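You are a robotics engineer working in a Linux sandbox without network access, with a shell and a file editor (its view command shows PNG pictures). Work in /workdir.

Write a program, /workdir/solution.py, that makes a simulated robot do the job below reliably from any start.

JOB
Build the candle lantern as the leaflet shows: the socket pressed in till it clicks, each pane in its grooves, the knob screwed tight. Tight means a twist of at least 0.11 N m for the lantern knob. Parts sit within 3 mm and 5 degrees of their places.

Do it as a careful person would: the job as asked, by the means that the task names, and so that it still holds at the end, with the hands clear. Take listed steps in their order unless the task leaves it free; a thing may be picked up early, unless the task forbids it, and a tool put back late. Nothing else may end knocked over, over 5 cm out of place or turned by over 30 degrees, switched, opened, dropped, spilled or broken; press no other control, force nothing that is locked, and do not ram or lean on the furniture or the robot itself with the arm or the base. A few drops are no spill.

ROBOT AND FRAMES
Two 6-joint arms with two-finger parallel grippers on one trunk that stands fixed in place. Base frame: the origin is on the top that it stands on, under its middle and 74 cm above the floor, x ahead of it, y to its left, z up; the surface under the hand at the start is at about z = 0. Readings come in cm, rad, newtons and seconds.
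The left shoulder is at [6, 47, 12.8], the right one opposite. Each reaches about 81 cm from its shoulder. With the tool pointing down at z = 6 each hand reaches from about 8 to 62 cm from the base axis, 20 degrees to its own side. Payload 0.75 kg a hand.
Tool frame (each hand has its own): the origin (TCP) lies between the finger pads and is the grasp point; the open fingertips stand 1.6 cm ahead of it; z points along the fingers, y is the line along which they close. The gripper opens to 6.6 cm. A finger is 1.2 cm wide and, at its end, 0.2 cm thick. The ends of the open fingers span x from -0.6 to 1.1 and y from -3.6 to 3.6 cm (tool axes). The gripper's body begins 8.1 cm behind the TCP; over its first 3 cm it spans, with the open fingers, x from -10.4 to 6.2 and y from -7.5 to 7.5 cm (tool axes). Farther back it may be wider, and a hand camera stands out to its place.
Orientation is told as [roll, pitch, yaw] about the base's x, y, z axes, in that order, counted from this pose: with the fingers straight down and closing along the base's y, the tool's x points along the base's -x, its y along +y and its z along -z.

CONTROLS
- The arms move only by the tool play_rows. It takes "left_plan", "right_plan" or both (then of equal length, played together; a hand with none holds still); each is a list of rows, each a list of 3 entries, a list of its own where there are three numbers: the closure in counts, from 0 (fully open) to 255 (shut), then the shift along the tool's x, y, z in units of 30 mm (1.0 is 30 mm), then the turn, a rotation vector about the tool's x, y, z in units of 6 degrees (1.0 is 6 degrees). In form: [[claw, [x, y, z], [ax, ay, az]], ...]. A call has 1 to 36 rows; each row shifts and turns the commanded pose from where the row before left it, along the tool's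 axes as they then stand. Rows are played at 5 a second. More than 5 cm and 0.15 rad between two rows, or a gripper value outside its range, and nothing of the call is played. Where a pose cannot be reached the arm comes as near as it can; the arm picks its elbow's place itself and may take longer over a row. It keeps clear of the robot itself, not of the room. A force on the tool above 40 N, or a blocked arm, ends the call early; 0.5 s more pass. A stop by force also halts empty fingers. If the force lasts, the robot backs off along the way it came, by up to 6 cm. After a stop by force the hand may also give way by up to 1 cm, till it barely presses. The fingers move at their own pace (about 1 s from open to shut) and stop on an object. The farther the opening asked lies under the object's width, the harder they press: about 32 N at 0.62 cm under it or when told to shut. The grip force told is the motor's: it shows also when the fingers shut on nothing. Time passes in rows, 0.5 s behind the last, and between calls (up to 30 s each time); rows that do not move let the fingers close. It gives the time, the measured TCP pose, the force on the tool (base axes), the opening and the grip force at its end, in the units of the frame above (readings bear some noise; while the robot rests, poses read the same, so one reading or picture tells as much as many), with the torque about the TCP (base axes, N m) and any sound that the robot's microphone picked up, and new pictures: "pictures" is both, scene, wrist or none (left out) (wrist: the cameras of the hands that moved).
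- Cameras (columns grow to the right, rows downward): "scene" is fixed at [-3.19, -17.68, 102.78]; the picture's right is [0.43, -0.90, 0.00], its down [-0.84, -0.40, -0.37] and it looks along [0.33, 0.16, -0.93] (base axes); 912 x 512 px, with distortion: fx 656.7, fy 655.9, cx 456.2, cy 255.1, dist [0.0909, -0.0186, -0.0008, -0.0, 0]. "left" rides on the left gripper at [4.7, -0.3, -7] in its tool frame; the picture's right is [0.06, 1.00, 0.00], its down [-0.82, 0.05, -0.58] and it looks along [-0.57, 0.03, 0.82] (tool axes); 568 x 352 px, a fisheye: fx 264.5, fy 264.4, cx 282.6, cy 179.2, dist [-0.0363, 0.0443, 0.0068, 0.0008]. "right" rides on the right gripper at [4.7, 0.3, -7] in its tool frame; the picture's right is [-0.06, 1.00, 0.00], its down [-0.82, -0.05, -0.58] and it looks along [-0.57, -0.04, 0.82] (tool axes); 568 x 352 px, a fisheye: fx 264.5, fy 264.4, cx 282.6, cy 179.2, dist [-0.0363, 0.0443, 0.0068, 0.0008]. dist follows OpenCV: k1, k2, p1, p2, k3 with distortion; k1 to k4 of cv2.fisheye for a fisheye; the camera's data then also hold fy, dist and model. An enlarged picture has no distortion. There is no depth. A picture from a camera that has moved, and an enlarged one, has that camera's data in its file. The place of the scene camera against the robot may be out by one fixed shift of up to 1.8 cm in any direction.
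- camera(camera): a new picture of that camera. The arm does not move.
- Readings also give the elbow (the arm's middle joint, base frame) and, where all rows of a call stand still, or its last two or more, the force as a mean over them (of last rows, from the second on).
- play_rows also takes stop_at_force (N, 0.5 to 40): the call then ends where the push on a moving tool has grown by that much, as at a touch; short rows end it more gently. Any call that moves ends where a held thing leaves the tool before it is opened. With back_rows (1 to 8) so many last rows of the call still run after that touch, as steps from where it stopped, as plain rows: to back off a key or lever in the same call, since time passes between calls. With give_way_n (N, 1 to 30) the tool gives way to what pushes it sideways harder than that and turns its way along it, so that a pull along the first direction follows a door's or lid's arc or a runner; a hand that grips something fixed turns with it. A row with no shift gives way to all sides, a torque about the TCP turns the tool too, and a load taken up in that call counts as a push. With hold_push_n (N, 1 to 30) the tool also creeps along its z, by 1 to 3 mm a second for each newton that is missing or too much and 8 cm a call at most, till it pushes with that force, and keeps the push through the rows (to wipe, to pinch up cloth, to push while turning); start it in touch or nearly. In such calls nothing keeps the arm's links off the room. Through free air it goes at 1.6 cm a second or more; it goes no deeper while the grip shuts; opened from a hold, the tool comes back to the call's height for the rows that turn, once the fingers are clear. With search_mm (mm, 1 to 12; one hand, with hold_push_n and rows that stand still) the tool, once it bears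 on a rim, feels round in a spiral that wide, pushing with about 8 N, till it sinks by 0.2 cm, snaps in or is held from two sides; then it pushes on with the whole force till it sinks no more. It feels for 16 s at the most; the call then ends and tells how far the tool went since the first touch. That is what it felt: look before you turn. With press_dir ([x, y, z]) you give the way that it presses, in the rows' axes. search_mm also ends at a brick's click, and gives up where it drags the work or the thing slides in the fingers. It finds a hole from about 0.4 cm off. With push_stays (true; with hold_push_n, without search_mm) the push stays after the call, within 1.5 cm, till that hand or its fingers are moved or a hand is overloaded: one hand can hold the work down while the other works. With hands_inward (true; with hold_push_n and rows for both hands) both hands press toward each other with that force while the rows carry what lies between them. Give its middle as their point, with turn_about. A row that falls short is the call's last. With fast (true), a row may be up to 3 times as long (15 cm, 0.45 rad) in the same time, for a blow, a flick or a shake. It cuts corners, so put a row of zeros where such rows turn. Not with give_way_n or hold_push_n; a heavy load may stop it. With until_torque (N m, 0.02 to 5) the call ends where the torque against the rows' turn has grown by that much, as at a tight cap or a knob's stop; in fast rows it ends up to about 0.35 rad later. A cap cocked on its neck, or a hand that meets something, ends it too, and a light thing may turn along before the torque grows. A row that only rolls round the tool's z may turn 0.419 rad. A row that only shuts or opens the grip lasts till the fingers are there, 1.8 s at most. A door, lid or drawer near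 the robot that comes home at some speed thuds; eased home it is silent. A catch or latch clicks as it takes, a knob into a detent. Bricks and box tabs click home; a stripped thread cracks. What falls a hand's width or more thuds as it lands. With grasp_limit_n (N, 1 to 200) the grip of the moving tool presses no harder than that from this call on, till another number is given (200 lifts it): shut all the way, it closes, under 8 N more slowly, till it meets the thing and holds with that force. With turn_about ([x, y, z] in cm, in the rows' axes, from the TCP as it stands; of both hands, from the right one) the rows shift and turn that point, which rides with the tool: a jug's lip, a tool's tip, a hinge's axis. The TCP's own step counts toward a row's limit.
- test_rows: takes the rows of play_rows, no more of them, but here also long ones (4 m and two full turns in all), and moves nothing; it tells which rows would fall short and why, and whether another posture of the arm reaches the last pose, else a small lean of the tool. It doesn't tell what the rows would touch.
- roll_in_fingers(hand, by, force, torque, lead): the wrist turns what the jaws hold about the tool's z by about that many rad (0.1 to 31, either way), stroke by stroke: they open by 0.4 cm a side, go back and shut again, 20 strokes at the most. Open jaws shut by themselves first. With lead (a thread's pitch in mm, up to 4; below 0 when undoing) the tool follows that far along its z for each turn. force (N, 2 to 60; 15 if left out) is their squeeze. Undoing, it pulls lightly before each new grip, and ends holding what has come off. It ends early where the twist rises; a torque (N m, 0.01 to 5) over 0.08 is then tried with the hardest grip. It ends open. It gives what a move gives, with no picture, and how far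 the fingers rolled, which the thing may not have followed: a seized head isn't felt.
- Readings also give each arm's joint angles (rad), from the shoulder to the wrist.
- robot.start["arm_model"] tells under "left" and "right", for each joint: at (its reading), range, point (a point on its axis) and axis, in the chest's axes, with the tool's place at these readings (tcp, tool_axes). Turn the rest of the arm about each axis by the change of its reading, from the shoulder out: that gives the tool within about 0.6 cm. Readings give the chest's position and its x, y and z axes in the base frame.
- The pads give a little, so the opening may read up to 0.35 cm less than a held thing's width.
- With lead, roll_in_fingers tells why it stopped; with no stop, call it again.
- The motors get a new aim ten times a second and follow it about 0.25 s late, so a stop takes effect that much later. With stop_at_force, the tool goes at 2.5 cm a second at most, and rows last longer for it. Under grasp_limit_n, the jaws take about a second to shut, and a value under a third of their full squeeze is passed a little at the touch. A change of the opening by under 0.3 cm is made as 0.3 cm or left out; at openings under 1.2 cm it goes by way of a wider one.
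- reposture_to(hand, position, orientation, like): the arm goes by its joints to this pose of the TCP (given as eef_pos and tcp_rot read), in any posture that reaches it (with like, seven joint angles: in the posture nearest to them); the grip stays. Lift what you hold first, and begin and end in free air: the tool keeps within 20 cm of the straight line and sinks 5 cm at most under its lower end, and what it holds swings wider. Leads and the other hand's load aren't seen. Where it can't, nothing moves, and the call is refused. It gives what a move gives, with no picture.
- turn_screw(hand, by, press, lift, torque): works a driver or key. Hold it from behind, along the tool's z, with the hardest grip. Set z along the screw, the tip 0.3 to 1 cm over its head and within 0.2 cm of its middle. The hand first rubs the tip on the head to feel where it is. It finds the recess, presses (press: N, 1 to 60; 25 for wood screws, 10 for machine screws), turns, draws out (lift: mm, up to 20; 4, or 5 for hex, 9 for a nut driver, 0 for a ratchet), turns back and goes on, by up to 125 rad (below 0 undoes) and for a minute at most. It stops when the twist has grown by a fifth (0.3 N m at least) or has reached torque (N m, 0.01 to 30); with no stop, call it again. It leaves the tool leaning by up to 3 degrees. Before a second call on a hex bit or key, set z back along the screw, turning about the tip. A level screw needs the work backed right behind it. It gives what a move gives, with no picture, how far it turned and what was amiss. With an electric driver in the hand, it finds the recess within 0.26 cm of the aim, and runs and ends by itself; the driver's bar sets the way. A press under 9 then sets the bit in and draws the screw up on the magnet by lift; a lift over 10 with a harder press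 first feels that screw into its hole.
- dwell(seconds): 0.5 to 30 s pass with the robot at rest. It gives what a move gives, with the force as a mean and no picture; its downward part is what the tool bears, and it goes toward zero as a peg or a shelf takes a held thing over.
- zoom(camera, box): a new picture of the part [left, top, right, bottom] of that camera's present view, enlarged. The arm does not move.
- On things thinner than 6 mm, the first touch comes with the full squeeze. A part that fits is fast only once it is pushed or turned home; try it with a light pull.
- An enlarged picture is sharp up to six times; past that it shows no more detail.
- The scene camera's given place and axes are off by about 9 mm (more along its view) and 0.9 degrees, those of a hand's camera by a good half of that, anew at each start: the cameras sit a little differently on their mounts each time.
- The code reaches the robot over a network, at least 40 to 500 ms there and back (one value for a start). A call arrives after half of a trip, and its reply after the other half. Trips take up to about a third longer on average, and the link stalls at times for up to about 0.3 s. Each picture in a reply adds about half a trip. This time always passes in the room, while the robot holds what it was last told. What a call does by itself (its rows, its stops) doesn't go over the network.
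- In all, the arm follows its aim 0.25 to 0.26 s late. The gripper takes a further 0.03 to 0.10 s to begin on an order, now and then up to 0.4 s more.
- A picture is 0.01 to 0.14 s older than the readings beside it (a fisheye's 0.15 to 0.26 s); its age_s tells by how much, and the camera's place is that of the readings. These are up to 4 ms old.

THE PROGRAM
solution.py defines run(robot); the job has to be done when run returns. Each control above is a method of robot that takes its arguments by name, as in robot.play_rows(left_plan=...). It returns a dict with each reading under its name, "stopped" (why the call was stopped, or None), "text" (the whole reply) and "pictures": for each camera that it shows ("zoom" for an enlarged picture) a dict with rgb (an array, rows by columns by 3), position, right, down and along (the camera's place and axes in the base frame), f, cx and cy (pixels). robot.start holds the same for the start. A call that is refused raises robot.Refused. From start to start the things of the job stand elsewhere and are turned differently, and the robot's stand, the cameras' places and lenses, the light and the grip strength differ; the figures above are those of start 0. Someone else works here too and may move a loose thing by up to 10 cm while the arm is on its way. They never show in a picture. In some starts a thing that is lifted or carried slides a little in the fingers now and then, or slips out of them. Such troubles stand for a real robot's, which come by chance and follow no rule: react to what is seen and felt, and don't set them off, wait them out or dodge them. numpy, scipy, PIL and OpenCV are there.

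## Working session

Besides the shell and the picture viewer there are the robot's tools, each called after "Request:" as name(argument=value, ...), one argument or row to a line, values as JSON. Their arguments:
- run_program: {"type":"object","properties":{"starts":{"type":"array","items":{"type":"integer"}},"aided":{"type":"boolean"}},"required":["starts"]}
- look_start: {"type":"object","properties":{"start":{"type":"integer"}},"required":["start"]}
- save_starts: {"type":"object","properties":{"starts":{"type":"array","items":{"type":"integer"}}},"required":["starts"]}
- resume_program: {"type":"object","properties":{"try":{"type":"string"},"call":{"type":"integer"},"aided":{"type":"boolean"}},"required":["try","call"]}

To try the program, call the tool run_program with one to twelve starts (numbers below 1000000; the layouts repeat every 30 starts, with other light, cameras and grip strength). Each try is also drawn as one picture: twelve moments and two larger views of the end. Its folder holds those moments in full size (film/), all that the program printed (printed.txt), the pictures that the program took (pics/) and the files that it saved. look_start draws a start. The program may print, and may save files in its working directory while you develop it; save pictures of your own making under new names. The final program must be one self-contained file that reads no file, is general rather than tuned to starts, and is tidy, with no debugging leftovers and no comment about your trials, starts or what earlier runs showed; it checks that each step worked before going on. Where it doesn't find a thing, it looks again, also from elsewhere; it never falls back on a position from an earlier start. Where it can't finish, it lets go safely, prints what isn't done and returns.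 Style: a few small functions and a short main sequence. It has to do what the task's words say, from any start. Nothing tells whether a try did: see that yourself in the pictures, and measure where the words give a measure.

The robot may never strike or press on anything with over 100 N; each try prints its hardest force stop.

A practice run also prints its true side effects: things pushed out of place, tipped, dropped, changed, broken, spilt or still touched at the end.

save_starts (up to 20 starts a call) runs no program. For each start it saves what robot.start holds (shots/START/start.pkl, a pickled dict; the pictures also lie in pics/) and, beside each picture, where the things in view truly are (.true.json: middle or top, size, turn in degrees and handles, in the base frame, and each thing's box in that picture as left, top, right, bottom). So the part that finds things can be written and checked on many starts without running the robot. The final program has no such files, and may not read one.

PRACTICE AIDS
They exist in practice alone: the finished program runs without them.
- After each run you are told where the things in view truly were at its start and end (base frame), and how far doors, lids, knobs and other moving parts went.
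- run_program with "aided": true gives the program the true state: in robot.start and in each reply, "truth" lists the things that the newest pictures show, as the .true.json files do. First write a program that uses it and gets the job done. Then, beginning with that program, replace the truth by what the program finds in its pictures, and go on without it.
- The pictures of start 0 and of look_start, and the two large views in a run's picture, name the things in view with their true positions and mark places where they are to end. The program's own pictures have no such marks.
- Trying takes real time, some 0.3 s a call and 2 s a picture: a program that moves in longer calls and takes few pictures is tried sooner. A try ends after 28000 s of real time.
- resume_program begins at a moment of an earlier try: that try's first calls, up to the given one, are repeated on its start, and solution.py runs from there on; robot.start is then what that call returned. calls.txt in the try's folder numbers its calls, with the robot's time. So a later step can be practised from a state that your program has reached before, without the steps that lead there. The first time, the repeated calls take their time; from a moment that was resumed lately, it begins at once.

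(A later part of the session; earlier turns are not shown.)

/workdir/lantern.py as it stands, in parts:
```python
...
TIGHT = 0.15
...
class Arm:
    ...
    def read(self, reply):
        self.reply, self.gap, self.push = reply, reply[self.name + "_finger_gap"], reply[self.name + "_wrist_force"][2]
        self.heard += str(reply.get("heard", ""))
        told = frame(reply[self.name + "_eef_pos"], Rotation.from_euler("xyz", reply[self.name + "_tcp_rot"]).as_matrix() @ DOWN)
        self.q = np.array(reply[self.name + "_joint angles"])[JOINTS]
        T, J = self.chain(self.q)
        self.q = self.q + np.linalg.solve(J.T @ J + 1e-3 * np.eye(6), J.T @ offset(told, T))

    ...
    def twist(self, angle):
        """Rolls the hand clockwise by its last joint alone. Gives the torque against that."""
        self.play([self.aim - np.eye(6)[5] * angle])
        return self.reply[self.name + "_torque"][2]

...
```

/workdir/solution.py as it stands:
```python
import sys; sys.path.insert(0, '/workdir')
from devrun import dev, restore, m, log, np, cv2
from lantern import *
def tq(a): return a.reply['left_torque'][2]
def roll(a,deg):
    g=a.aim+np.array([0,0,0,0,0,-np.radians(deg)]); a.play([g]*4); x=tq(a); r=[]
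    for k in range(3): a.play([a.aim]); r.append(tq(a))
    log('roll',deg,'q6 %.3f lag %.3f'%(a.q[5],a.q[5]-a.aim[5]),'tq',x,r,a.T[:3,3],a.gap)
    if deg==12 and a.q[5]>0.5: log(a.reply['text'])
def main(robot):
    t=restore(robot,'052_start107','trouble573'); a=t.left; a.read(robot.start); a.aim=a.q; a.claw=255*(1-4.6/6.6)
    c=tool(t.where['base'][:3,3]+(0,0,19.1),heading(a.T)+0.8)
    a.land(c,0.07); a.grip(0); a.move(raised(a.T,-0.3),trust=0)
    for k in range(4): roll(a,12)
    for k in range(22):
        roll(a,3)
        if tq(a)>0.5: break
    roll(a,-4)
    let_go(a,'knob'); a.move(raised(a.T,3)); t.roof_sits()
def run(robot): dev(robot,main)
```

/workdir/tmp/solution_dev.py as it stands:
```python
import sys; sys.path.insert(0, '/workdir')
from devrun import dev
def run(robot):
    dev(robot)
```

```bash
cd /workdir && sed -n 420,830p lantern.py
```

```text
        self.aim = commands[-1]
        for i in range(0, len(rows), 36):
            self.read(self.robot.play_rows(**{self.name + "_plan": rows[i:i + 36]}))
            if self.reply["stopped"] or "out of reach" in self.reply["text"]:
                self.aim = self.q
                if "left the tool" in str(self.reply["stopped"]):
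                    self.load = []
                    raise Trouble("a part slipped from the fingers")
                return False
        return True

    def follow(self, path, trust=1.0):
        """Leads each joint by its friction; that share of the miss that is trusted is made up for from now on."""
        commands = []
        for a, b in zip([self.q] + path, path):
            self.way = np.where(abs(b - a) > 1e-4, np.sign(b - a), self.way)
            commands.append(b + self.way * FRICTION)
        if self.play(commands + commands[-1:]):
            self.aim = self.aim + trust * (self.q - path[-1])
        elif trust:
            raise Trouble("the arm did not get through")

    def joints(self, poses):
        path = [self.q]
        for T in poses:
            path.append(self.ik(T, path[-1]))
            if path[-1] is None:
                raise Trouble("a pose is out of reach")
        return path[1:]

    def move(self, goal, pace=2.5, trust=1.0):
        step = offset(goal, self.T)
        self.follow(self.joints(nudged(self.T, s * step) for s in eased(max(norm(step[:3]) / pace, norm(step[3:]) / 0.1))), trust)

    def roll(self, T):
        return wrap(heading(T) - self.bearing(T))

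    def stretch(self, T):
        return norm(apply(T, WRIST) - self.shoulder)

    def drawn_in(self, T, limit=58.0):
        """The pose, shifted along the arm as far as it takes to reach it."""
        *out, up = apply(T, WRIST) - self.shoulder
        reach = np.clip(norm(out), 19, np.sqrt(limit ** 2 - up ** 2))
        return frame(np.r_[np.multiply(out, reach / norm(out) - 1), 0]) @ T

    def route(self, goal, height):
        """Poses that lead up, across and round the mast, and down to the goal."""
        limit = max(58, self.stretch(self.T), self.stretch(goal))
        up, down = ([T] + [self.drawn_in(raised(T, s * rise), limit) for s in eased(abs(rise) / 2.5) if rise > 0]
                    for T in (self.T, goal) for rise in [height - T[2, 3]])
        a, b = (np.r_[T[:3, 3], self.roll(T), rotvec(spin(-heading(T)) @ T @ frame(R=DOWN))] for T in (up[-1], down[-1]))
        across = []
        for s in eased(max(norm(b[:3] - a[:3]) / 3, norm(b[3:] - a[3:]) / 0.1)):
            p, turn = (a + s * (b - a))[:3], (a + np.clip(1.4 * s - 0.2, 0, 1) * (b - a))[3:]
            p[:2] *= 1 + max(18 / norm(p[:2]) - 1, 0) * min(1, 5 * s, 5 * (1 - s))
            across.append(self.drawn_in(spin(self.bearing(frame(p)) + turn[0], p) @ frame(R=rot(turn[1:]) @ DOWN), limit))
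        return up[1:], across[:-1], down[::-1]

    def travel(self, goal):
        """Goes by the lowest route that keeps clear of all things, also of one that has been moved unseen."""
        tops, lowest = self.obstacles(), 9.5 + max([1.6] + [piece[:, 2].max() for piece in self.load])
        options = []
        for height in np.arange(lowest, 33, 2.5):
            up, across, down = self.route(goal, height)
            cost = sum(max(2.5 - self.clearance(tops, T), 0) ** 2 for T in across) + height / 50
            options.append((cost + 8 * any(self.ik(T, self.q) is None for T in up[-1:]), up + across + down))
            if options[-1][0] < 1:
                break
        self.follow(self.joints(min(options, key=lambda option: option[0])[1]))

    def clearance(self, tops, G, gap=None):
        """The distance from the hand and its load, coming down to the pose G, to the nearest of these points."""
        half = (self.gap if gap is None else gap) / 2
        P = apply(inv(G), tops[norm(tops[:, :2] - G[:2, 3]) < 16])
        boxes = [block(1.1, half + 1, 0, 1.6, 0.2), block(2.3, half + 2.6, -2, -1.2), block(2, 3, -6, -5.8, 5),
                 block(3, 7.8, -8, -7.8), block(5.3, 4, -9, -8.1, -5.3)] + self.load
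        return min(norm(np.maximum(np.maximum(box.min(0) - (0, 0, 99) - P, P - box.max(0)), 0)).min(initial=9) for box in boxes)

    def strain(self, G, tops, gap=None):
        """What speaks against working at the pose G: a stretched or folded arm, a wound-up wrist, things in the way."""
        stretch, roll = self.stretch(raised(G, 4)), self.roll(G)
        if stretch > 59.6 or abs(roll) > 2.8:
            return 1000 + stretch
        folded = min(15.3 + 4 * abs(roll + 0.12 * self.side), 19.3) - norm((apply(G, (0, 0, -7)) - self.shoulder)[:2])
        return (max(stretch - 55, 0) ** 2 / 2 + stretch / 50 + 12 * max(folded, 0) + roll ** 2 / 4
                + 8 * max(2 - self.clearance(tops, G, gap), 0) ** 2)

    def land(self, goal, tolerance=0.05, limit=99):
        """Comes down on the goal from the same side each time, until it is met or the push passes the limit."""
        for attempt in range(10):
            start, end = self.joints([raised(goal, 1.2), goal]) + np.array([[0.008, 0, 0, 0.015, 0, 0.015], [0] * 6])
            self.follow([(self.q + start) / 2, start, start] + list(np.linspace(start, end, 4)[1:]), max(1 / (1 + attempt), 0.3))
            if self.misplaced(goal) < tolerance + attempt * 0.006 or self.push > limit:
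                break

    def sink(self, z):
        """Goes on straight down from a landing, to that height."""
        step = self.joints([raised(self.T, z - self.T[2, 3])])[0] - self.q
        self.play(list(self.aim + np.outer([0.25, 0.5, 0.75, 1, 1], step)))

    def misplaced(self, goal):
        """How far to the side the low points of the load, or the TCP, are from where they would be at the goal."""
        P = np.vstack(self.load + [np.zeros((0 if self.load else 1, 3))])
        P = P[P[:, 2] > P[:, 2].max() - 0.7]
        return norm((apply(self.T, P) - apply(goal, P))[:, :2]).max()

    def grip(self, gap):
        self.claw = float(np.clip(255 * (1 - gap / 6.6), 0, 255))
        self.play([self.aim])

    def twist(self, angle):
        """Rolls the hand clockwise by its last joint alone. Gives the torque against that."""
        self.play([self.aim - np.eye(6)[5] * angle])
        return self.reply[self.name + "_torque"][2]

    def view(self, picture, q=None):
        T = self.pose(self.q if q is None else q)
        return View(picture, T @ self.eye, place(T, fingers(self.gap)))

    def look(self, pieces=None):
        """The whole picture, or an enlarged one of these pieces."""
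        if pieces is None:
            return self.view(self.robot.camera(camera=self.name)["pictures"][self.name])
        u, size = self.view(self.lens).pixels(np.vstack(pieces)), self.lens["rgb"].shape[1::-1]
        middle, half = (u.min(0) + u.max(0)) / 2, np.maximum(np.ptp(u, axis=0) / 2 + 25, 70)
        corner = np.clip(middle - half, 0, np.subtract(size, 140))
        box = np.r_[corner, np.clip(middle + half, corner + 140, size)].astype(int).tolist()
        return self.view(self.robot.zoom(camera=self.name, box=box)["pictures"]["zoom"])

    def calibrate(self):
        """Finds where the camera truly sits from the outline of the fingers."""
        self.grip(3.3)
        for x, y in ((26, 25), (20, 18), (32, 30), (18, 28)):
            self.travel(tool((x, y * self.side, 26), -self.side * QUARTER / 2))
            view = self.look(place(self.T, [block(2, 4, 1, 2)]))
            for reach in (1.8, 0, 0):
                view.hidden = place(self.T, fingers(self.gap, 4.5))
                T, match, _ = fit(view, fingers(self.gap), DARK, self.T, [0.5, 0.5, 0.5, 0.002, 0.002, 0.003], reach)
                view.camera = self.T @ inv(T) @ view.camera
            if match > 0.85:
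                self.eye = inv(self.T) @ view.camera
                return self.grip(6.6)
        raise Trouble("the fingers are not seen")

    def park(self):
        self.travel(tool((26, 55 * self.side, 30), -self.side * QUARTER / 2))


def eased(length):
    s = np.linspace(0, 1, int(length) + 3)[1:]
    return s / 2 + (1 - np.cos(np.pi * s)) / 4


# ---------------------------------------------------------------- the table

CELL = 0.5
GRID = np.mgrid[-15:75:CELL, -80:60:CELL, 0:1][..., 0].transpose(1, 2, 0)
MAST = turned((2.8, 0), (2.8, 80))
SURVEY = {"left": (38, 28, 18, 8), "right": (-9, -20, -31, -42, -53, -64)}


def stamp(heights, pieces, grow=0):
    """Enters the tops of these pieces in a height map."""
    for piece in pieces:
        cells = np.zeros(heights.shape, np.uint8)
        cv2.fillConvexPoly(cells, cv2.convexHull(np.int32(np.round((piece - GRID[0, 0])[:, 1::-1] / CELL))), 1)
        heights = np.maximum(heights, cv2.dilate(cells, np.ones((2 * int(grow / CELL) + 1,) * 2)) * piece[:, 2].max())
    return heights


def room(taken):
    return cv2.distanceTransform(np.uint8(~taken), cv2.DIST_L2, 5) * CELL


def turns_of(name):
    return [spin(2 * np.pi * k / PARTS[name].sides) for k in range(PARTS[name].sides)]


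def on_table(T):
    return spin(heading(T), T[:3, 3] * [1, 1, 0])


class Table:
    """Finds the things on the table and keeps track of them."""

    def __init__(self, robot):
        self.arms = self.left, self.right = Arm(robot, "left", self.tops), Arm(robot, "right", self.tops)
        self.where, self.built, self.failed, self.busy, self.site, self.source = {}, {}, [], None, None, None
        self.fixed = stamp(np.full(GRID.shape[:2], 0.0), [MAST])

    def use(self, arm):
        if self.busy not in (None, arm):
            self.busy.park()
        self.busy = arm
        return arm

    def sweep(self, x=25, shift=0):
        shots = []
        for arm in self.arms:
            self.use(arm).grip(6.6)
            for y in SURVEY[arm.name]:
                arm.travel(arm.drawn_in(tool((x, y + shift, 32), -arm.side * QUARTER), 59.5))
                shots.append((arm, arm.look().picture, arm.q))
        return shots

    def spotted(self, views, name):
        """Notes the best sighting of a part, if there is one. One on top of another thing counts for less."""
        others = self.tops([name])[:, :2]
        found = [(score * (1 if name in RACKS or norm(others - T[:2, 3]).min() > 0.6 else 0.6), T)
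                 for view in views for score, T in sightings(view, name)]
        score, T = max(found, key=lambda f: f[0], default=(0, None))
        if score > 0.3:
            self.where[name] = on_table(T)
        return score > 0.3

    def recognise(self, shots, names):
        """Notes these parts and gives the views. While one is missing, more shots are taken from elsewhere."""
        for track in ((36, 5), (18, -5), None):
            views = [arm.view(picture, q) for arm, picture, q in shots]
            names = [name for name in names if not self.spotted(views, name)]
            if not names:
                return views
            if track:
                shots += self.sweep(*track)
        raise Trouble(f"no sight of the {names[0]}")

    def chart(self, shots):
        """Notes all parts. Whatever else is not bare table is taken to rise steeply from its rim."""
        bare = np.zeros(GRID.shape[:2], bool)
        for view in self.recognise(shots, tuple(RACKS) + LOOSE):
            wood = cv2.erode(np.uint8(view.shows(WOOD)), np.ones((3, 3)))
            bare |= (view.on_plane(wood, GRID) > 0) & (norm(GRID[..., :2] - view.camera[:2, 3]) < 48)
        bare |= stamp(self.fixed * 0, self.pieces(self.where), 3) > 0
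        heights = np.minimum(3 * room(bare), 27) * cv2.morphologyEx(np.uint8(~bare), cv2.MORPH_OPEN, np.ones((5, 5)))
        self.fixed = stamp(heights, [MAST])

    def measure_rack(self, rack, side=0):
        """Looks closely at a rack, which from afar may have been taken for one shifted by a slot."""
        arm, part, was = self.use(self.left), PARTS[rack], self.where[rack]
        guesses = [was @ frame((x, y, 0)) for x in (0, -3, 3) for y in (0, -4.6, 4.6)]
        for back in (0, 4, -4):
            arm.travel(arm.drawn_in(tool(was[:3, 3] + (0, 0, 23), heading(was)) @ frame((back, side, 0))))
            view = arm.look([piece for T in guesses for piece in place(T, part.pieces)])
            fits = [fit(view, part.pieces, part.tone, T, [1, 1, 1, 0.05, 0.05, 0.1], 2.3, (-0.1, 0, 0.1)) for T in guesses]
            score, T = max(((match * seen + weakest(view, part, T), T) for T, match, seen in fits), key=lambda f: f[0])
            if score > 0.6:
                self.where[rack] = arm.level(T, again=side < 0) if side else on_table(T)
                return
        raise Trouble(f"no sight of the {rack}")

    def measure_roof(self, side):
        """Measures the roof with the right hand, from above and that far to the side."""
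        arm = self.use(self.right)
        for tries_left in (2, 1, 0):
            T = self.where["roof"]
            arm.travel(arm.drawn_in(tool(T[:3, 3] + (0, 0, 21), arm.bearing(T)) @ frame((0, side, 0))))
            self.spotted([arm.look()], "roof")
            try:
                self.where["roof"] = arm.level(self.measure(arm, "roof"), again=side < 0)
                return
            except Trouble:
                if not tries_left:
                    raise
                self.find_again(arm, "roof")

    def explore(self):
        """Charts the table. Each hand looks at a level thing from two sides, to learn the lean and the twist of its wrist."""
        self.right.park()
        for arm in self.arms:
            self.use(arm).calibrate()
        shots = self.sweep()
        self.chart(shots)
        for side in (4, -4):
            self.measure_roof(side)
        for side in (4, -4):
            self.measure_rack("posts", side)
        self.chart(shots)
        for rack in RACKS:
            self.measure_rack(rack)
            T = self.where.pop(rack)
            self.fixed = stamp(self.fixed, [apply(T, RACKS[rack])])
            self.where.update({f"{rack[:-1]} {4 - k}": T @ frame((0, y, 0.5)) for k, y in enumerate(ROW)})

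    def pieces(self, names):
        return [piece for name in names for piece in place(self.where[name], PARTS[name].pieces)]

    def lantern(self, names=None):
        """The pieces of the parts built so far, from the foot of the base."""
        return [piece for name in (self.built if names is None else names) for piece in place(self.built[name], PARTS[name].pieces)]

    def heights(self, without=()):
        pieces = self.pieces(set(self.where) - set(without))
        return stamp(self.fixed, pieces + (place(self.where["base"], self.lantern()) if self.built and "base" not in without else []))

    def tops(self, without=()):
        heights = self.heights(without)
        return np.c_[GRID[heights > 0][:, :2], heights[heights > 0]]

    def measure(self, arm, name, reach=2.5):
        """Looks closely at a part where it is thought to be. With no reach, it has been measured just before."""
        part, was = PARTS[name], self.where[name]
        racked = name in RACKED
        pieces = [np.maximum(piece, (-9, -9, 1.5)) for piece in part.pieces] if racked else part.pieces
        view = arm.look(place(was, pieces))
        flat = reach and part.sides == 4
        spread = [1, 1, 1, 0.05, 0.05, 0.1] if flat else [1, 1, 0.3, 0.01, 0.01, 0.05] if racked else [1, 1, 0.2, 0.003, 0.003, 0.003]
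        T, match, seen = fit(view, pieces, part.tone, was, spread, reach, np.arange(-2, 3) * 0.06 if flat else (0,))
        if racked:
            guesses = [frame(np.r_[T[:2, 3], was[2, 3]], was[:3, :3]) @ frame((x, 0, 0)) for x in (0, -0.5, 0.5, -1, 1, -1.5, 1.5)]
            T, match, seen = best_fit(view, pieces, part.tone, guesses, spread, reach=0.5)
        if match < 0.4 or seen < 0.3 or abs(T[2, 3] - was[2, 3]) > 1.5 or (reach and not racked and likeness(view, name, T) < 0.3):
            raise Trouble(f"the {name} is not where it was")
        self.where[name] = upright(T)
        return T

    def find_again(self, arm, name):
        """Looks for a part around where it was, then all over the table."""
        arm.grip(6.6)
        was = self.where[name]
        for turn in (0, 1.2, -1.2):
            arm.travel(arm.drawn_in(tool(was[:3, 3] + (0, 0, 27), arm.bearing(was) + turn)))
            if self.spotted([arm.look()], name):
                return
        self.recognise(self.sweep(), [name])


# ---------------------------------------------------------------- carrying

def radius(name):
    return norm(np.vstack(PARTS[name].pieces)[:, :2]).max()


def opening(name):
    return min(PARTS[name].width + (1.3 if PARTS[name].tone == BLUE else 2), 6.6)


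def hold_as(arm, name, held):
    arm.held, arm.load = held, place(held, PARTS[name].pieces)


def take(arm, name, T, hold):
    """Comes down round a part at T and closes the hand on it."""
    goal = T @ hold
    arm.move(goal, 1, trust=0)
    if abs(arm.T[2, 3] - goal[2, 3]) > 0.1:
        arm.move(raised(goal, np.clip(goal[2, 3] - arm.T[2, 3], -0.3, 0.3)), trust=0)
    if arm.T[2, 3] > goal[2, 3] + 0.5:
        raise Trouble("the fingers landed on something")
    arm.grip(0)
    if not holds(arm, name):
        raise Trouble("the hand is empty")
    seen = inv(arm.T) @ T
    hold_as(arm, name, frame((seen[0, 3], inv(hold)[1, 3], seen[2, 3]), inv(hold)[:3, :3]))


def holds(arm, name):
    return arm.claw == 255 and -0.45 < arm.gap - PARTS[name].width < 0.25 and arm.gap > 0.08


def let_go(arm, name):
    arm.grip(opening(name))
    arm.load = []


class Porter(Table):
    """Fetches parts with either hand."""

    def best_grasp(self, name, arms, detour=0):
        """The arm and the pose of its hand on the part that suit best. All but an upright left hand cost the detour."""
        (x, y, z), tops = PARTS[name].grasp, self.tops([name])
        # On a pane the hand leans about its foot, which has to stay in sight of the camera.
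        depth, leans = (z, (0, -0.1)) if name in PANES else (1, (0, -0.15, -0.3, -0.45, -0.6, 0.15, 0.3))
        grasps = [turn @ tool((0, y, z - depth), yaw, lean) @ frame((-x, 0, -depth)) for turn in turns_of(name)
                  for yaw in ((0, np.pi) if y else (QUARTER / 2,) if name == "roof" else (0,)) for lean in leans]

        def cost(arm, hold):
            G = self.where[name] @ hold
            tried = sum(abs(wrap(heading(G) - yaw)) < 0.4 for yaw in self.failed)
            return (arm.strain(G, tops, opening(name)) + 12 * norm(hold[:2, 2]) + tried + 0.5 * (arm is not self.busy)
                    + detour * (arm is not self.left or hold[2, 2] > -0.999))
        return min(((arm, hold) for arm in arms for hold in grasps), key=lambda choice: cost(*choice))

    def pick(self, name, arm, hold):
        """Looks at a part from above and again from close by, closes the hand on it and lifts it."""
        part = PARTS[name]
        over = np.vstack(part.pieces)[:, 2].max() + 2 - part.grasp[2]
        self.failed.append(heading(self.where[name] @ hold))
        self.use(arm).grip(6.6)
        side, height = (4.6, 10) if name in PANES else (0, 11 if part.sides == 4 else 6)
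        arm.travel(arm.drawn_in(raised(self.where[name] @ hold @ frame((0, side, 0)), height), 59))
        self.measure(arm, name)
        arm.grip(opening(name))
        arm.land(raised(self.where[name] @ hold, over), 0.1)
        if name not in RACKED:
            self.measure(arm, name, 0)
        take(arm, name, self.where[name], hold)
        self.source, self.failed = (name, self.where.pop(name)), []
        arm.move(raised(arm.T, 2.2), 1)

    def carry(self, name, choose, deliver):
        """Picks a part up and delivers it, trying again after each mishap."""
        for tries_left in range(9, -1, -1):
            grasp = None if self.busy.load else choose()
            try:
                if grasp:
                    self.pick(name, *grasp)
                return deliver(self.busy)
            except Trouble as trouble:
                print(f"{name}: {trouble}")
                if not tries_left:
```

```bash
cd /workdir && sed -n 830,1200p lantern.py
```

```text
                if not tries_left:
                    raise
                self.recover(self.busy, name)

    def recover(self, arm, name):
        """Rises clear; a part that is not in the hand is looked for."""
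        if not holds(arm, name):
            let_go(arm, name)
        arm.move(arm.drawn_in(raised(arm.T, 3), 59.5), trust=0)
        if not arm.load and name in LOOSE:
            self.where.setdefault(name, on_table(arm.T))
            self.find_again(arm, name)
            if name == "cowl":
                self.right_cowl()
        elif not arm.load and name not in self.where:
            self.where[name] = self.source[1]

    def upturned(self):
        """Tells from close above whether the cowl shows its flat underside instead of its neck."""
        (arm, hold), pieces, was = self.best_grasp("cowl", self.arms), PARTS["cowl"].pieces, self.where["cowl"]
        self.use(arm).travel(arm.drawn_in(raised(was @ hold, 7), 59))
        view = arm.look(place(was, pieces))
        T, match, _ = best_fit(view, pieces, RED, [was, raised(was, 1.5)], [1, 1, 0.5, 0.003, 0.003, 0.003], reach=2.5)
        slope = np.hypot(*np.gradient(view.shade((1, 0, 0))))
        rings = [sample(slope, view.pixels(apply(T, turned((r, 0))))) for r in np.arange(0.75, 1.7, 0.04)]
        return match > 0.5 and np.percentile(np.max(rings, axis=0), 80) < 0.05

    def turn_over(self):
        """Takes the upturned cowl to where the right hand has room, and there swings it over by its rim."""
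        arm, hold = self.best_grasp(UPTURNED, [self.right])
        if arm.strain(self.where[UPTURNED] @ hold, self.tops([UPTURNED]), 6.6) > 15:
            self.pick(UPTURNED, *self.best_grasp(UPTURNED, self.arms))
            self.set_down(self.busy, UPTURNED, self.spot(UPTURNED, self.arms, 7, loose=4))
        self.pick(UPTURNED, *self.best_grasp(UPTURNED, [arm]))
        self.set_down(arm, UPTURNED, self.spot(UPTURNED, [arm], 18, loose=4))
        was, tops = self.where[UPTURNED], self.tops([UPTURNED])
        stand = max((spin(arm.bearing(was) + side * QUARTER, was[:3, 3]) for side in (-1, 1)),
                    key=lambda T: norm(tops - apply(T, (-14, 0, 0))).min())
        self.where[UPTURNED] = stand
        self.pick(UPTURNED, arm, tool((0, 0, 1.55), 0, 0.7) @ frame((-0.25, 0, -0.8)))
        for height, lean in ((9, 0.3), (9, -1.3), (5.6, -1.3)):
            arm.move(stand @ tool((0, 0, height), 0, lean))
        let_go(arm, UPTURNED)
        arm.move(raised(arm.T, 6))

    def right_cowl(self):
        """A cowl that has fallen may have come to stand on its neck."""
        for _ in range(5):
            if not self.upturned():
                return
            self.where[UPTURNED] = self.where.pop("cowl")
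            try:
                self.turn_over()
            except Trouble as trouble:
                print(f"{UPTURNED}: {trouble}")
                let_go(self.busy, UPTURNED)
                self.busy.move(self.busy.drawn_in(raised(self.busy.T, 3), 59.5), trust=0)
            self.where["cowl"] = self.where.pop(UPTURNED, on_table(self.busy.T))
            self.find_again(self.busy, "cowl")

    def spot(self, name, arms, need, reserved=(), loose=0.5, steady=0.0):
        """The place that these arms reach best with that much room around it; loose parts count by the weight given."""
        cost = norm(GRID - self.where.get(name, arms[0].T)[:3, 3]) / 200 + np.maximum(need + 10 - norm(GRID), 0) / 2
        for arm in arms:
            reach = norm(GRID[..., :2] - arm.shoulder[:2])
            cost = cost + np.maximum(abs(reach - 36) - 7, 0) ** 2 / 60 + 5 * np.maximum(reach - 54, 0)
            cost = cost + steady * np.maximum(abs(reach - 29) - 3, 0)
        for weight, without in ((4, LOOSE), (loose, [name])):
            taken = self.heights(without) > 0
            for other in list(reserved) + [self.site] * (self.site is not None):
                taken |= norm(GRID - other[:3, 3]) < 8
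            cost = cost + weight * np.maximum(need - room(taken), 0)
        cost = cost + 2 * np.maximum(10.5 - room(self.heights(LOOSE[1:]) > 7.5), 0)
        return frame(GRID[np.unravel_index(cost.argmin(), cost.shape)])

    def vacate(self, spot, need, keep):
        """Clears the loose parts from around a spot, all but one."""
        for name in LOOSE:
            loose = name != keep and name in self.where and name not in self.built
            if loose and norm(self.where[name][:2, 3] - spot[:2, 3]) < need + radius(name) - 1.5:
                self.shift(name, self.arms, lambda arm: self.spot(name, [arm], radius(name) + 3.5, [spot], 4))

    def shift(self, name, arms, target, turns=None):
        """Carries a part to another place on the table."""
        self.carry(name, lambda: self.best_grasp(name, arms), lambda arm: self.set_down(arm, name, target(arm), turns))

    def set_down(self, arm, name, spot, turns=None):
        tops = self.tops()
        goal = min((spot @ turn @ inv(arm.held) for turn in turns or turns_of("socket")),
                   key=lambda G: arm.strain(G, tops, opening(name)))
        arm.travel(raised(goal, 2.5))
        arm.move(raised(goal, -0.3), 1, trust=0)
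        if not holds(arm, name):
            raise Trouble("the hand is empty")
        self.where[name] = on_table(arm.T @ arm.held)
        let_go(arm, name)
        arm.move(raised(arm.T, 4))

    def put_back(self, arm):
        name, spot = self.source
        self.set_down(arm, name, spot, turns_of(name))

    def bring(self, name):
        """Gets a part to where the left hand can take it straight from above, and gives that grasp."""
        if name in RACKED:
            return self.best_grasp(name, [self.left], 5)
        for detour in (8, 30, 100):
            arm, hold = self.best_grasp(name, self.arms, detour)
            if arm is self.left and hold[2, 2] < -0.999:
                return arm, hold
            dock = self.spot(name, [self.left] + [arm] * (arm is self.right), radius(name) + 3)
            self.vacate(dock, radius(name) + 3, name)
            self.shift(name, [arm], lambda arm: dock)
        raise Trouble(f"the {name} could not be brought over")

    def withdraw(self):
        """Puts back what is still held and takes the hand away."""
        try:
            if self.busy.load:
                self.put_back(self.busy)
            self.busy.park()
        except (Trouble, self.busy.robot.Refused) as trouble:
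            print(f"The hand is not parked: {trouble}.")


# ---------------------------------------------------------------- building

# How a part may have slid and swung in the fingers.
SLIDES = [frame((x, 0, z + 1), rot([0, a, 0])) @ frame((0, 0, -1)) for x in (0, -0.3, 0.3, -0.6, 0.6) for z in (0, -0.35, 0.35)
          for a in (0, -0.05, 0.05, -0.1, 0.1, -0.17, 0.17)]


class Builder(Porter):
    """Puts the lantern together with the left hand."""

    def set_base(self):
        site = self.spot("base", [self.left], 11.5, [self.spot("crown", self.arms, 11, loose=0)], steady=0.5)
        self.site = site @ spin(self.left.bearing(site) + QUARTER / 2)
        self.vacate(self.site, 12, "base")
        self.carry("base", lambda: self.bring("base"), lambda arm: self.set_down(arm, "base", self.site, turns_of("base")))
        self.built["base"] = np.eye(4)

    def landmarks(self):
        """The pieces by which the lantern is told, and their tone."""
        names = ["roof"] if "roof" in self.built else [name for name in self.built if PARTS[name].tone == BLUE]
        return self.lantern(names), PARTS[names[0]].tone

    def sight(self, arm, again=False):
        """Notes the pose of the lantern as the hand's camera sees it; if again, it has been seen just before."""
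        was, (pieces, tone) = self.where["base"], self.landmarks()
        view = arm.look(place(was, pieces[-4:] if "crown" in self.built else pieces[:1] if len(self.built) < 7 else pieces))
        spread = [0.3, 0.3, 0.05, 0.001, 0.001, 0.001] if again else [0.5, 0.5, 0.3, 0.003, 0.003, 0.05]
        hidden = place(arm.T, arm.load) + (place(was, self.lantern(PANES)) if arm.load and "pane 4" in self.built and tone == BLUE else [])
        T, match, seen = max((fit(view, pieces, tone, was, spread, reach, hidden=hidden) for reach in (0, 2)), key=lambda f: f[1])
        if match < 0.5 or abs(T[2, 3] - was[2, 3]) > 1:
            self.find_lantern(arm)
            raise Trouble("the lantern is not where it was")
        self.where["base"] = arm.level(T, again)
        view.camera = self.where["base"] @ inv(T) @ view.camera
        view.hidden = place(arm.T, fingers(arm.gap))
        return view

    def find_lantern(self, arm):
        """Looks for the lantern from higher up, from both sides."""
        was, found = self.where["base"], []
        guesses = [was] + [frame((x, y, 0)) @ was for x in range(-9, 10, 3) for y in range(-9, 10, 3)]
        for side in (-7, 7):
            arm.travel(arm.drawn_in(tool(was[:3, 3] + (0, 0, 31), heading(arm.T)) @ frame((0, side, 0))))
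            found.append(best_fit(arm.look(), *self.landmarks(), guesses, [1, 1, 0.3, 0.01, 0.01, 0.1], reach=2,
                                  turns=np.arange(-5, 6) * 0.12, hidden=place(arm.T, arm.load)))
        T, match, seen = max(found, key=lambda f: f[1] * f[2])
        if match > 0.5:
            self.where["base"] = on_table(T)

    def inspect(self, arm, name):
        """Finds how the part truly sits in the hand."""
        view = View(arm.look(place(arm.T, arm.load)).picture, arm.eye, fingers(arm.gap))
        behind = place(inv(arm.T) @ self.where["base"], self.lantern()) if PARTS[name].tone in (BLUE, PALE) else ()
        T, match, seen = best_fit(view, arm.load, PARTS[name].tone, SLIDES, [0.3, 0.04, 0.3, 0.01, 0.03, 0.01], hidden=behind,
                                  merit=lambda T: name in PANES and ending(view, apply(T, arm.load[0])))
        return T if match > 0.4 else np.eye(4)

    def line_up(self, arm, name, seat, entry):
        """Brings the held part to just over its seat. Gives the seat, turned as it suits the hand."""
        part = PARTS[name]
        if part.sides == 24:
            hold_as(arm, name, arm.held @ spin(QUARTER / 2 - heading(frame(R=DOWN) @ arm.held)))
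        tops, aside = self.tops(["base"]), ASIDE.get(name, -4)

        def goal(height, aside=0.0, turn=np.eye(4)):
            G = raised(self.where["base"] @ seat @ turn @ inv(arm.held), height)
            return G @ frame((0, aside if (inv(G) @ self.where["base"])[1, 3] > -1 else -aside, 0))

        def cost(turn):
            beside = goal(entry + 2, aside, turn)
            return arm.strain(goal(0, 0, turn), tops) + arm.strain(beside, tops) + norm(offset(beside, arm.T)[:2]) / 20
        seat = seat @ min(turns_of("base" if part.sides == 24 else name), key=cost)
        arm.travel(goal(entry + 2, aside))
        hold_as(arm, name, self.inspect(arm, name) @ arm.held)
        if name in LOOSE and np.vstack(arm.load)[:, 2].min() > 1.2:
            self.put_back(arm)
            raise Trouble(f"the {name} has slid to the fingertips")
        self.sight(arm)
        arm.land(goal(entry + 1, 3.5 if part.sides == 4 else 0), 0.4)
        self.sight(arm, again=True)
        return seat

    def insert(self, arm, name, home, entry):
        """Goes down to the pose home in stages, as long as nothing is in the way. Tells whether it got there."""
        limit = arm.push + 4

        def blocked(height):
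            above = arm.T[2, 3] - home[2, 3]
            return above > max(height + 0.36, 0.45) or (height > 0.45 and arm.push > limit)
        arm.land(raised(home, entry + 0.4), limit=limit)
        if arm.push > limit or arm.misplaced(home) > 0.13:
            return False
        arm.sink(home[2, 3] + entry - 0.7)
        if blocked(entry - 0.7):
            return False
        for height in np.arange(entry - 1.6, 0.4, -1.6):
            arm.move(raised(home, height), 0.6, trust=0)
            if blocked(height):
                return False
        arm.move(raised(home, -0.15 if name in PANES else -0.5), 0.6, trust=0)
        return arm.T[2, 3] - home[2, 3] < (0.45 if name == "socket" else 0.3) and holds(arm, name)

    def lies_flat(self, arm, name, seat, turns=(0,)):
        """Tells whether a part lies level on its seat, with no corner standing proud."""
        part, home = PARTS[name], self.where["base"] @ seat
        view = arm.look([piece for turn in turns for piece in place(home @ spin(turn), part.pieces)])
        T, match, seen = fit(view, part.pieces, part.tone, home, [0.5, 0.5, 0.5, 0.05, 0.05, 0.05], 1.5, turns)
        corners = np.vstack(part.pieces)
        return match > 0.4 and norm(T[:2, 2]) < 0.04 and (apply(T, corners) - apply(home, corners))[:, 2].max() < 0.4

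    def roof_sits(self):
        """The whole lantern may turn on the table as the knob comes tight."""
        return self.lies_flat(self.left, "roof", self.built["roof"], np.arange(-8, 8) * QUARTER / 16)

    def put(self, arm, name, seat, entry):
        """Sets the held part into the lantern and lets go. If it does not sit, it is lifted out again."""
        seat = self.line_up(arm, name, seat, entry)
        home = self.where["base"] @ seat @ inv(arm.held)
        sits = self.insert(arm, name, home, entry)
        if sits:
            if name == "knob":
                self.screw(arm, self.where["base"] @ seat)
            let_go(arm, name)
            left = arm.T
            arm.move(arm.drawn_in(raised(left, 8 if PARTS[name].sides == 4 else 4), 59.5))
            if PARTS[name].sides == 4 and not self.lies_flat(arm, name, seat):
                arm.land(raised(left, 2), 0.1)
                take(arm, name, left @ arm.held, inv(arm.held))
                sits = False
        if not sits:
            arm.move(raised(home, entry + 1), 1, trust=0)
            raise Trouble(f"the {name} does not go in")
        return seat

    def press_socket(self):
        """Presses on the socket's floor with the shut fingers, harder each time, till it clicks."""
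        arm = self.left
        self.sight(arm, again=True)
        floor = tool(self.where["base"][:3, 3] + (0, 0, 3), heading(arm.T)) @ frame((-0.25, 0, 0))
        arm.grip(0)
        arm.land(raised(floor, 2.8), 0.1)
        for depth in (0.6, 1.1, 1.6, 2.1):
            if "snap" not in arm.heard:
                arm.move(raised(floor, -depth), 0.6, trust=0)
        arm.move(raised(floor, 5))
        if "snap" not in arm.heard:
            raise Trouble("the socket did not click")

    def stroke(self, arm, twists):
        """Turns the gripped knob on and notes each twist. Tells whether that has risen well past tight.
        Fingers that slip round the knob shove the lantern, so only a few small steps are made against a twist."""
        hard = 0
        while arm.q[5] > -2 and hard < 12:
            rising = len(twists) > 8 and max(twists[-3:]) > np.median(twists) + 0.055
            twists.append(arm.twist(0.05 if rising else 0.22))
            hard = hard + 1 if rising else 0
            if np.mean(twists[-2:]) > np.median(twists) + TIGHT:
                return True
        return False

    def screw(self, arm, seat):
        """Runs the knob down its stud stroke by stroke, bearing on the roof so that the lantern stays put."""
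        twists, rolled = [], 0
        for _ in range(18):
            start = arm.q[5]
            tight = self.stroke(arm, twists)
            rolled += start - arm.q[5]
            if tight and rolled > 25:
                return arm.twist(-0.05)
            let_go(arm, "knob")
            arm.twist(arm.q[5] - 2)
            arm.land(tool(seat[:3, 3] + (0, 0, 1.7 - min(rolled / 63, 0.6)), heading(arm.T)), 0.07)
            arm.grip(0)
            if not holds(arm, "knob"):
                break
            arm.move(raised(arm.T, -0.3), trust=0)
        let_go(arm, "knob")
        raise Trouble("the knob did not come tight")

    def leans(self, arm):
        """Looks at the lantern from above. Gives how far the top of each post is off its place, in the post's axes."""
        arm.grip(6.6)
        arm.travel(arm.drawn_in(tool(self.where["base"][:3, 3] + (0, 0, 22), heading(arm.T))))
        view, leans = self.sight(arm), {}
        for name in POSTS:
            seat, others = self.where["base"] @ self.built[name], self.lantern({"base", *POSTS} - {name})
            T, match, seen = fit(view, PARTS[name].pieces, BLUE, seat, [0.01, 0.01, 0.01, 0.03, 0.03, 0.01],
                                 hidden=place(self.where["base"], others))
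            leans[name] = apply(inv(seat) @ T, (0, 0, 10))[:2] * (match > 0.5)
        return leans

    def pinch(self, arm, name, yaw):
        """Closes the hand on the top of a post, which sets it upright, and lets go."""
        def goal(height):
            return self.where["base"] @ self.built[name] @ tool((0, 0, 11 + height), yaw) @ frame((-0.25, 0, 0))
        tops = self.tops(["base"])
        yaw = min((yaw, yaw + np.pi), key=lambda yaw: arm.strain(self.where["base"] @ self.built[name] @ tool((0, 0, 11), yaw), tops))
        arm.travel(goal(3))
        self.sight(arm)
        arm.land(goal(1.2), 0.4)
        self.sight(arm, again=True)
        arm.grip(opening(name))
        arm.land(goal(0))
        arm.grip(0)
        let_go(arm, name)
        arm.move(goal(4))

    def true_up(self):
        """A pane may leave a post leaning outward, where neither the next pane nor the crown would meet it."""
        for _ in range(5):
            try:
                name, lean = max(self.leans(self.left).items(), key=lambda item: abs(item[1]).max())
                if abs(lean).max() < 0.08:
                    return
                self.pinch(self.left, name, QUARTER * (abs(lean[0]) > abs(lean[1])))
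            except Trouble as trouble:
                print(f"posts: {trouble}")

    def install(self, name, seat, entry):
        seat = self.carry(name, lambda: self.bring(name), lambda arm: self.put(arm, name, seat, entry))
        if name == "socket":
            self.press_socket()
        self.built[name] = seat
        if name in POSTS[-1:] + PANES:
            self.true_up()
        if name == "knob" and not self.roof_sits():
            del self.built["roof"]
            raise Trouble("the roof has come off its seat")


def run(robot):
    builder = Builder(robot)
    try:
        builder.explore()
        builder.set_base()
        for step in STEPS:
            builder.install(*step)
        print("The lantern is built.")
    except (Trouble, robot.Refused) as trouble:
        print(f"Stopped: {trouble}. Not done:", ", ".join(name for name, *_ in STEPS if name not in builder.built))
    builder.withdraw()
```

```bash
cd /workdir && python - <<'E'
s=open('lantern.py').read()
old='''        hard = 0
        while arm.q[5] > -2 and hard < 12:
            rising = len(twists) > 8 and max(twists[-3:]) > np.median(twists) + 0.055
            twists.append(arm.twist(0.05 if rising else 0.22))
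            hard = hard + 1 if rising else 0
            if np.mean(twists[-2:]) > np.median(twists) + TIGHT:
                return True
        return False
'''
new='''        hard = 0
        for _ in range(40):
            if arm.q[5] < -2 or hard >= 12:
                break
            rising = len(twists) > 8 and max(twists[-3:]) > np.median(twists) + 0.055
            twists.append(arm.twist(0.05 if rising else 0.22))
            hard = hard + 1 if rising else 0
            if np.mean(twists[-2:]) > np.median(twists) + TIGHT:
                return True
        return False
'''
assert old in s
open('lantern.py','w').write(s.replace(old,new))
E
cp tmp/solution_dev.py solution.py; python -c "import lantern"
```

```text
(no output)
```

Request:
run_program(
  starts=[119,120,121,122],
)

```text
start 119: the program ran to its end; ended at 1245 s after 736 calls; force stops 0; side effects: none; picture: runs/057_start119/film.png
truly, at the start (base frame, cm): lantern base middle [16.4, -12.4, 1.1], turned 8.0 degrees; votive candle middle [44.0, 13.7, 2.9], turned -62.0 degrees; grooved post middle [20.5, 18.9, 5.5], turned 90.0 degrees; amber pane middle [33.5, 18.8, 4.4], turned 0.0 degrees; grooved post middle [20.5, 14.3, 5.5], turned 90.0 degrees; amber pane middle [33.5, 14.4, 4.4], turned 0.0 degrees; grooved post middle [20.5, 9.7, 5.5], turned 90.0 degrees; amber pane middle [33.5, 9.8, 4.4], turned 0.0 degrees; grooved post middle [20.5, 5.1, 5.5], turned 90.0 degrees; amber pane middle [33.5, 5.0, 4.4], turned 0.0 degrees; crown frame middle [20.2, -26.8, 0.9], turned 96.0 degrees; lantern roof middle [35.9, -46.2, 3.4], turned -105.0 degrees; copper cowl middle [38.9, -22.8, 0.8], turned 81.0 degrees; candle socket middle [8.2, 6.5, 1.3],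 turned -167.0 degrees; lantern knob middle [32.6, -33.0, 1.2], turned 153.0 degrees; lantern leaflet middle [55.2, -26.0, 13.3], turned -87.0 degrees
truly, at the end (base frame, cm): lantern base middle [7.8, 20.0, 1.1], turned -131.0 degrees; votive candle middle [7.8, 20.0, 4.3], turned 169.0 degrees; grooved post middle [2.1, 19.7, 6.0], turned -42.0 degrees; amber pane middle [4.8, 22.7, 6.1], turned -132.0 degrees; grooved post middle [8.1, 14.3, 6.0], turned 49.0 degrees; amber pane middle [5.1, 17.0, 6.1], turned -42.0 degrees; grooved post middle [13.4, 20.3, 6.0], turned 139.0 degrees; amber pane middle [10.8, 17.3, 6.1], turned -132.0 degrees; grooved post middle [7.4, 25.7, 6.0], turned -132.0 degrees; amber pane middle [10.5, 23.0, 6.1], turned -42.0 degrees; crown frame middle [7.8, 20.0, 11.1], turned 48.0 degrees; lantern roof middle [7.8, 19.9, 14.7], turned -42.0 degrees; copper cowl middle [7.7, 19.9, 16.5], turned 95.0 degrees; candle socket middle [7.8, 20.0, 2.3], turned -149.0 degrees; lantern knob middle [7.8, 19.9, 18.4], turned -160.0 degrees; thumb nut middle [37.0, 53.0, 0.8], turned -90.0 degrees
candle: the candle does not go in
cowl: the cowl is not where it was
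The lantern is built.

start 120: the program ran to its end; ended at 1488 s after 704 calls; force stops 0; side effects: none; picture: runs/057_start120/film.png
truly, at the start (base frame, cm): lantern base middle [18.2, 2.6, 1.1], turned 154.0 degrees; votive candle middle [35.5, 5.1, 2.9], turned -1.0 degrees; grooved post middle [25.5, 33.9, 5.5], turned 90.0 degrees; amber pane middle [38.5, 33.8, 4.4], turned 0.0 degrees; grooved post middle [25.5, 29.3, 5.5], turned 90.0 degrees; amber pane middle [38.5, 29.4, 4.4], turned 0.0 degrees; grooved post middle [25.5, 24.7, 5.5], turned 90.0 degrees; amber pane middle [38.5, 24.8, 4.4], turned 0.0 degrees; grooved post middle [25.5, 20.1, 5.5], turned 90.0 degrees; amber pane middle [38.5, 20.0, 4.4], turned 0.0 degrees; crown frame middle [23.9, -26.3, 0.9], turned 60.0 degrees; lantern roof middle [24.3, -43.8, 3.4], turned -69.0 degrees; copper cowl middle [43.4, -26.4, 0.8], turned -65.0 degrees; candle socket middle [30.5, -2.6, 1.3], turned 53.0 degrees; lantern knob middle [37.2, -7.0, 1.2], turned 24.0 degrees; lantern leaflet middle [62.1, 1.4, 13.3], turned -89.0 degrees
truly, at the end (base frame, cm): lantern base middle [12.8, 17.1, 1.1], turned 146.0 degrees; votive candle middle [12.8, 17.0, 4.3], turned -109.0 degrees; grooved post middle [18.3, 18.1, 6.0], turned 147.0 degrees; amber pane middle [16.1, 14.8, 6.1], turned -124.0 degrees; grooved post middle [11.7, 22.6, 6.0], turned -124.0 degrees; amber pane middle [15.0, 20.4, 6.1], turned -34.0 degrees; grooved post middle [7.2, 16.0, 6.0], turned -34.0 degrees; amber pane middle [9.4, 19.3, 6.1], turned -124.0 degrees; grooved post middle [13.9, 11.5, 6.0], turned 56.0 degrees; amber pane middle [10.5, 13.7, 6.1], turned -34.0 degrees; crown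 frame middle [12.8, 17.0, 11.1], turned 56.0 degrees; lantern roof middle [12.8, 17.0, 14.7], turned -35.0 degrees; copper cowl middle [12.8, 17.1, 16.5], turned -56.0 degrees; candle socket middle [12.8, 17.1, 2.3], turned 94.0 degrees; lantern knob middle [12.8, 17.0, 18.4], turned 6.0 degrees; pouring pan middle [26.5, 59.0, 1.1], turned -90.0 degrees
The lantern is built.

start 121: the program ran to its end; ended at 1625 s after 852 calls; force stops 0; side effects: none; picture: runs/057_start121/film.png
truly, at the start (base frame, cm): lantern base middle [48.2, -49.8, 1.1], turned -88.0 degrees; votive candle middle [39.0, -6.4, 2.9], turned 11.0 degrees; grooved post middle [25.5, 18.9, 5.5], turned 90.0 degrees; amber pane middle [38.5, 18.8, 4.4], turned 0.0 degrees; grooved post middle [25.5, 14.3, 5.5], turned 90.0 degrees; amber pane middle [38.5, 14.4, 4.4], turned 0.0 degrees; grooved post middle [25.5, 9.7, 5.5], turned 90.0 degrees; amber pane middle [38.5, 9.8, 4.4], turned 0.0 degrees; grooved post middle [25.5, 5.1, 5.5], turned 90.0 degrees; amber pane middle [38.5, 5.0, 4.4], turned 0.0 degrees; crown frame middle [32.9, -21.3, 0.9], turned -152.0 degrees; lantern roof middle [21.4, -59.9, 3.4], turned 9.0 degrees; copper cowl middle [19.5, -24.2, 0.8], turned -115.0 degrees; candle socket middle [23.7, -6.0, 1.3], turned -11.0 degrees; lantern knob middle [16.4, -14.4, 1.2], turned 37.0 degrees; lantern leaflet middle [60.0, -15.7, 13.3], turned -86.0 degrees
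truly, at the end (base frame, cm): lantern base middle [12.6, 17.2, 1.1], turned -36.0 degrees; votive candle middle [12.5, 17.2, 4.3], turned 127.0 degrees; grooved post middle [18.1, 18.0, 6.0], turned 143.0 degrees; amber pane middle [15.7, 14.8, 6.1], turned -127.0 degrees; grooved post middle [11.7, 22.8, 6.0], turned -127.0 degrees; amber pane middle [14.9, 20.4, 6.1], turned -37.0 degrees; grooved post middle [7.0, 16.3, 6.0], turned -37.0 degrees; amber pane middle [9.3, 19.5, 6.1], turned -127.0 degrees; grooved post middle [13.4, 11.5, 6.0], turned 54.0 degrees; amber pane middle [10.1, 13.9, 6.1], turned -37.0 degrees; crown frame middle [12.5, 17.1, 11.1], turned -37.0 degrees; lantern roof middle [12.5, 17.1, 14.7], turned 142.0 degrees; copper cowl middle [12.4, 17.2, 16.5], turned -120.0 degrees; candle socket middle [12.6, 17.2, 2.3], turned 25.0 degrees; lantern knob middle [12.5, 17.1, 18.4], turned -6.0 degrees; pouring pan middle [26.5, 44.0, 1.1], turned -90.0 degrees
socket: a part slipped from the fingers
candle: the candle does not go in
The lantern is built.

start 122: the program ran to its end; ended at 1369 s after 703 calls; force stops 0; side effects: none; picture: runs/057_start122/film.png
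truly, at the start (base frame, cm): lantern base middle [13.4, -10.7, 1.1], turned -26.0 degrees; votive candle middle [14.3, 15.8, 2.9], turned 174.0 degrees; grooved post middle [20.5, 28.9, 5.5], turned 90.0 degrees; amber pane middle [33.5, 28.8, 4.4], turned 0.0 degrees; grooved post middle [20.5, 24.3, 5.5], turned 90.0 degrees; amber pane middle [33.5, 24.4, 4.4], turned 0.0 degrees; grooved post middle [20.5, 19.7, 5.5], turned 90.0 degrees; amber pane middle [33.5, 19.8, 4.4], turned 0.0 degrees; grooved post middle [20.5, 15.1, 5.5], turned 90.0 degrees; amber pane middle [33.5, 15.0, 4.4], turned 0.0 degrees; crown frame middle [26.3, -31.1, 0.9], turned 89.0 degrees; lantern roof middle [24.2, -52.2, 3.4], turned 75.0 degrees; copper cowl middle [30.0, 1.3, 0.8], turned -170.0 degrees; candle socket middle [21.2, 9.4, 1.3], turned 129.0 degrees; lantern knob middle [31.5, -11.3, 1.2], turned -145.0 degrees; lantern leaflet middle [50.9, -8.5, 13.3], turned -93.0 degrees
truly, at the end (base frame, cm): lantern base middle [1.5, 21.1, 1.1], turned -56.0 degrees; votive candle middle [1.5, 21.1, 4.3], turned 73.0 degrees; grooved post middle [7.0, 20.0, 6.0], turned 124.0 degrees; amber pane middle [3.7, 17.8, 6.1], turned -146.0 degrees; grooved post middle [2.6, 26.7, 6.0], turned -146.0 degrees; amber pane middle [4.8, 23.3, 6.1], turned -56.0 degrees; grooved post middle [-4.1, 22.3, 6.0], turned -57.0 degrees; amber pane middle [-0.7, 24.5, 6.1], turned -146.0 degrees; grooved post middle [0.4, 15.6, 6.0], turned 34.0 degrees; amber pane middle [-1.9, 18.9, 6.1], turned -56.0 degrees; crown frame middle [1.5, 21.1, 11.1], turned 123.0 degrees; lantern roof middle [1.4, 21.1, 14.7], turned -147.0 degrees; copper cowl middle [1.5, 21.1, 16.5], turned 147.0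 degrees; candle socket middle [1.5, 21.1, 2.3], turned 92.0 degrees; lantern knob middle [1.4, 21.1, 18.4], turned -170.0 degrees; wick bridge middle [29.5, 54.0, 0.8], turned -90.0 degrees
The lantern is built.
```

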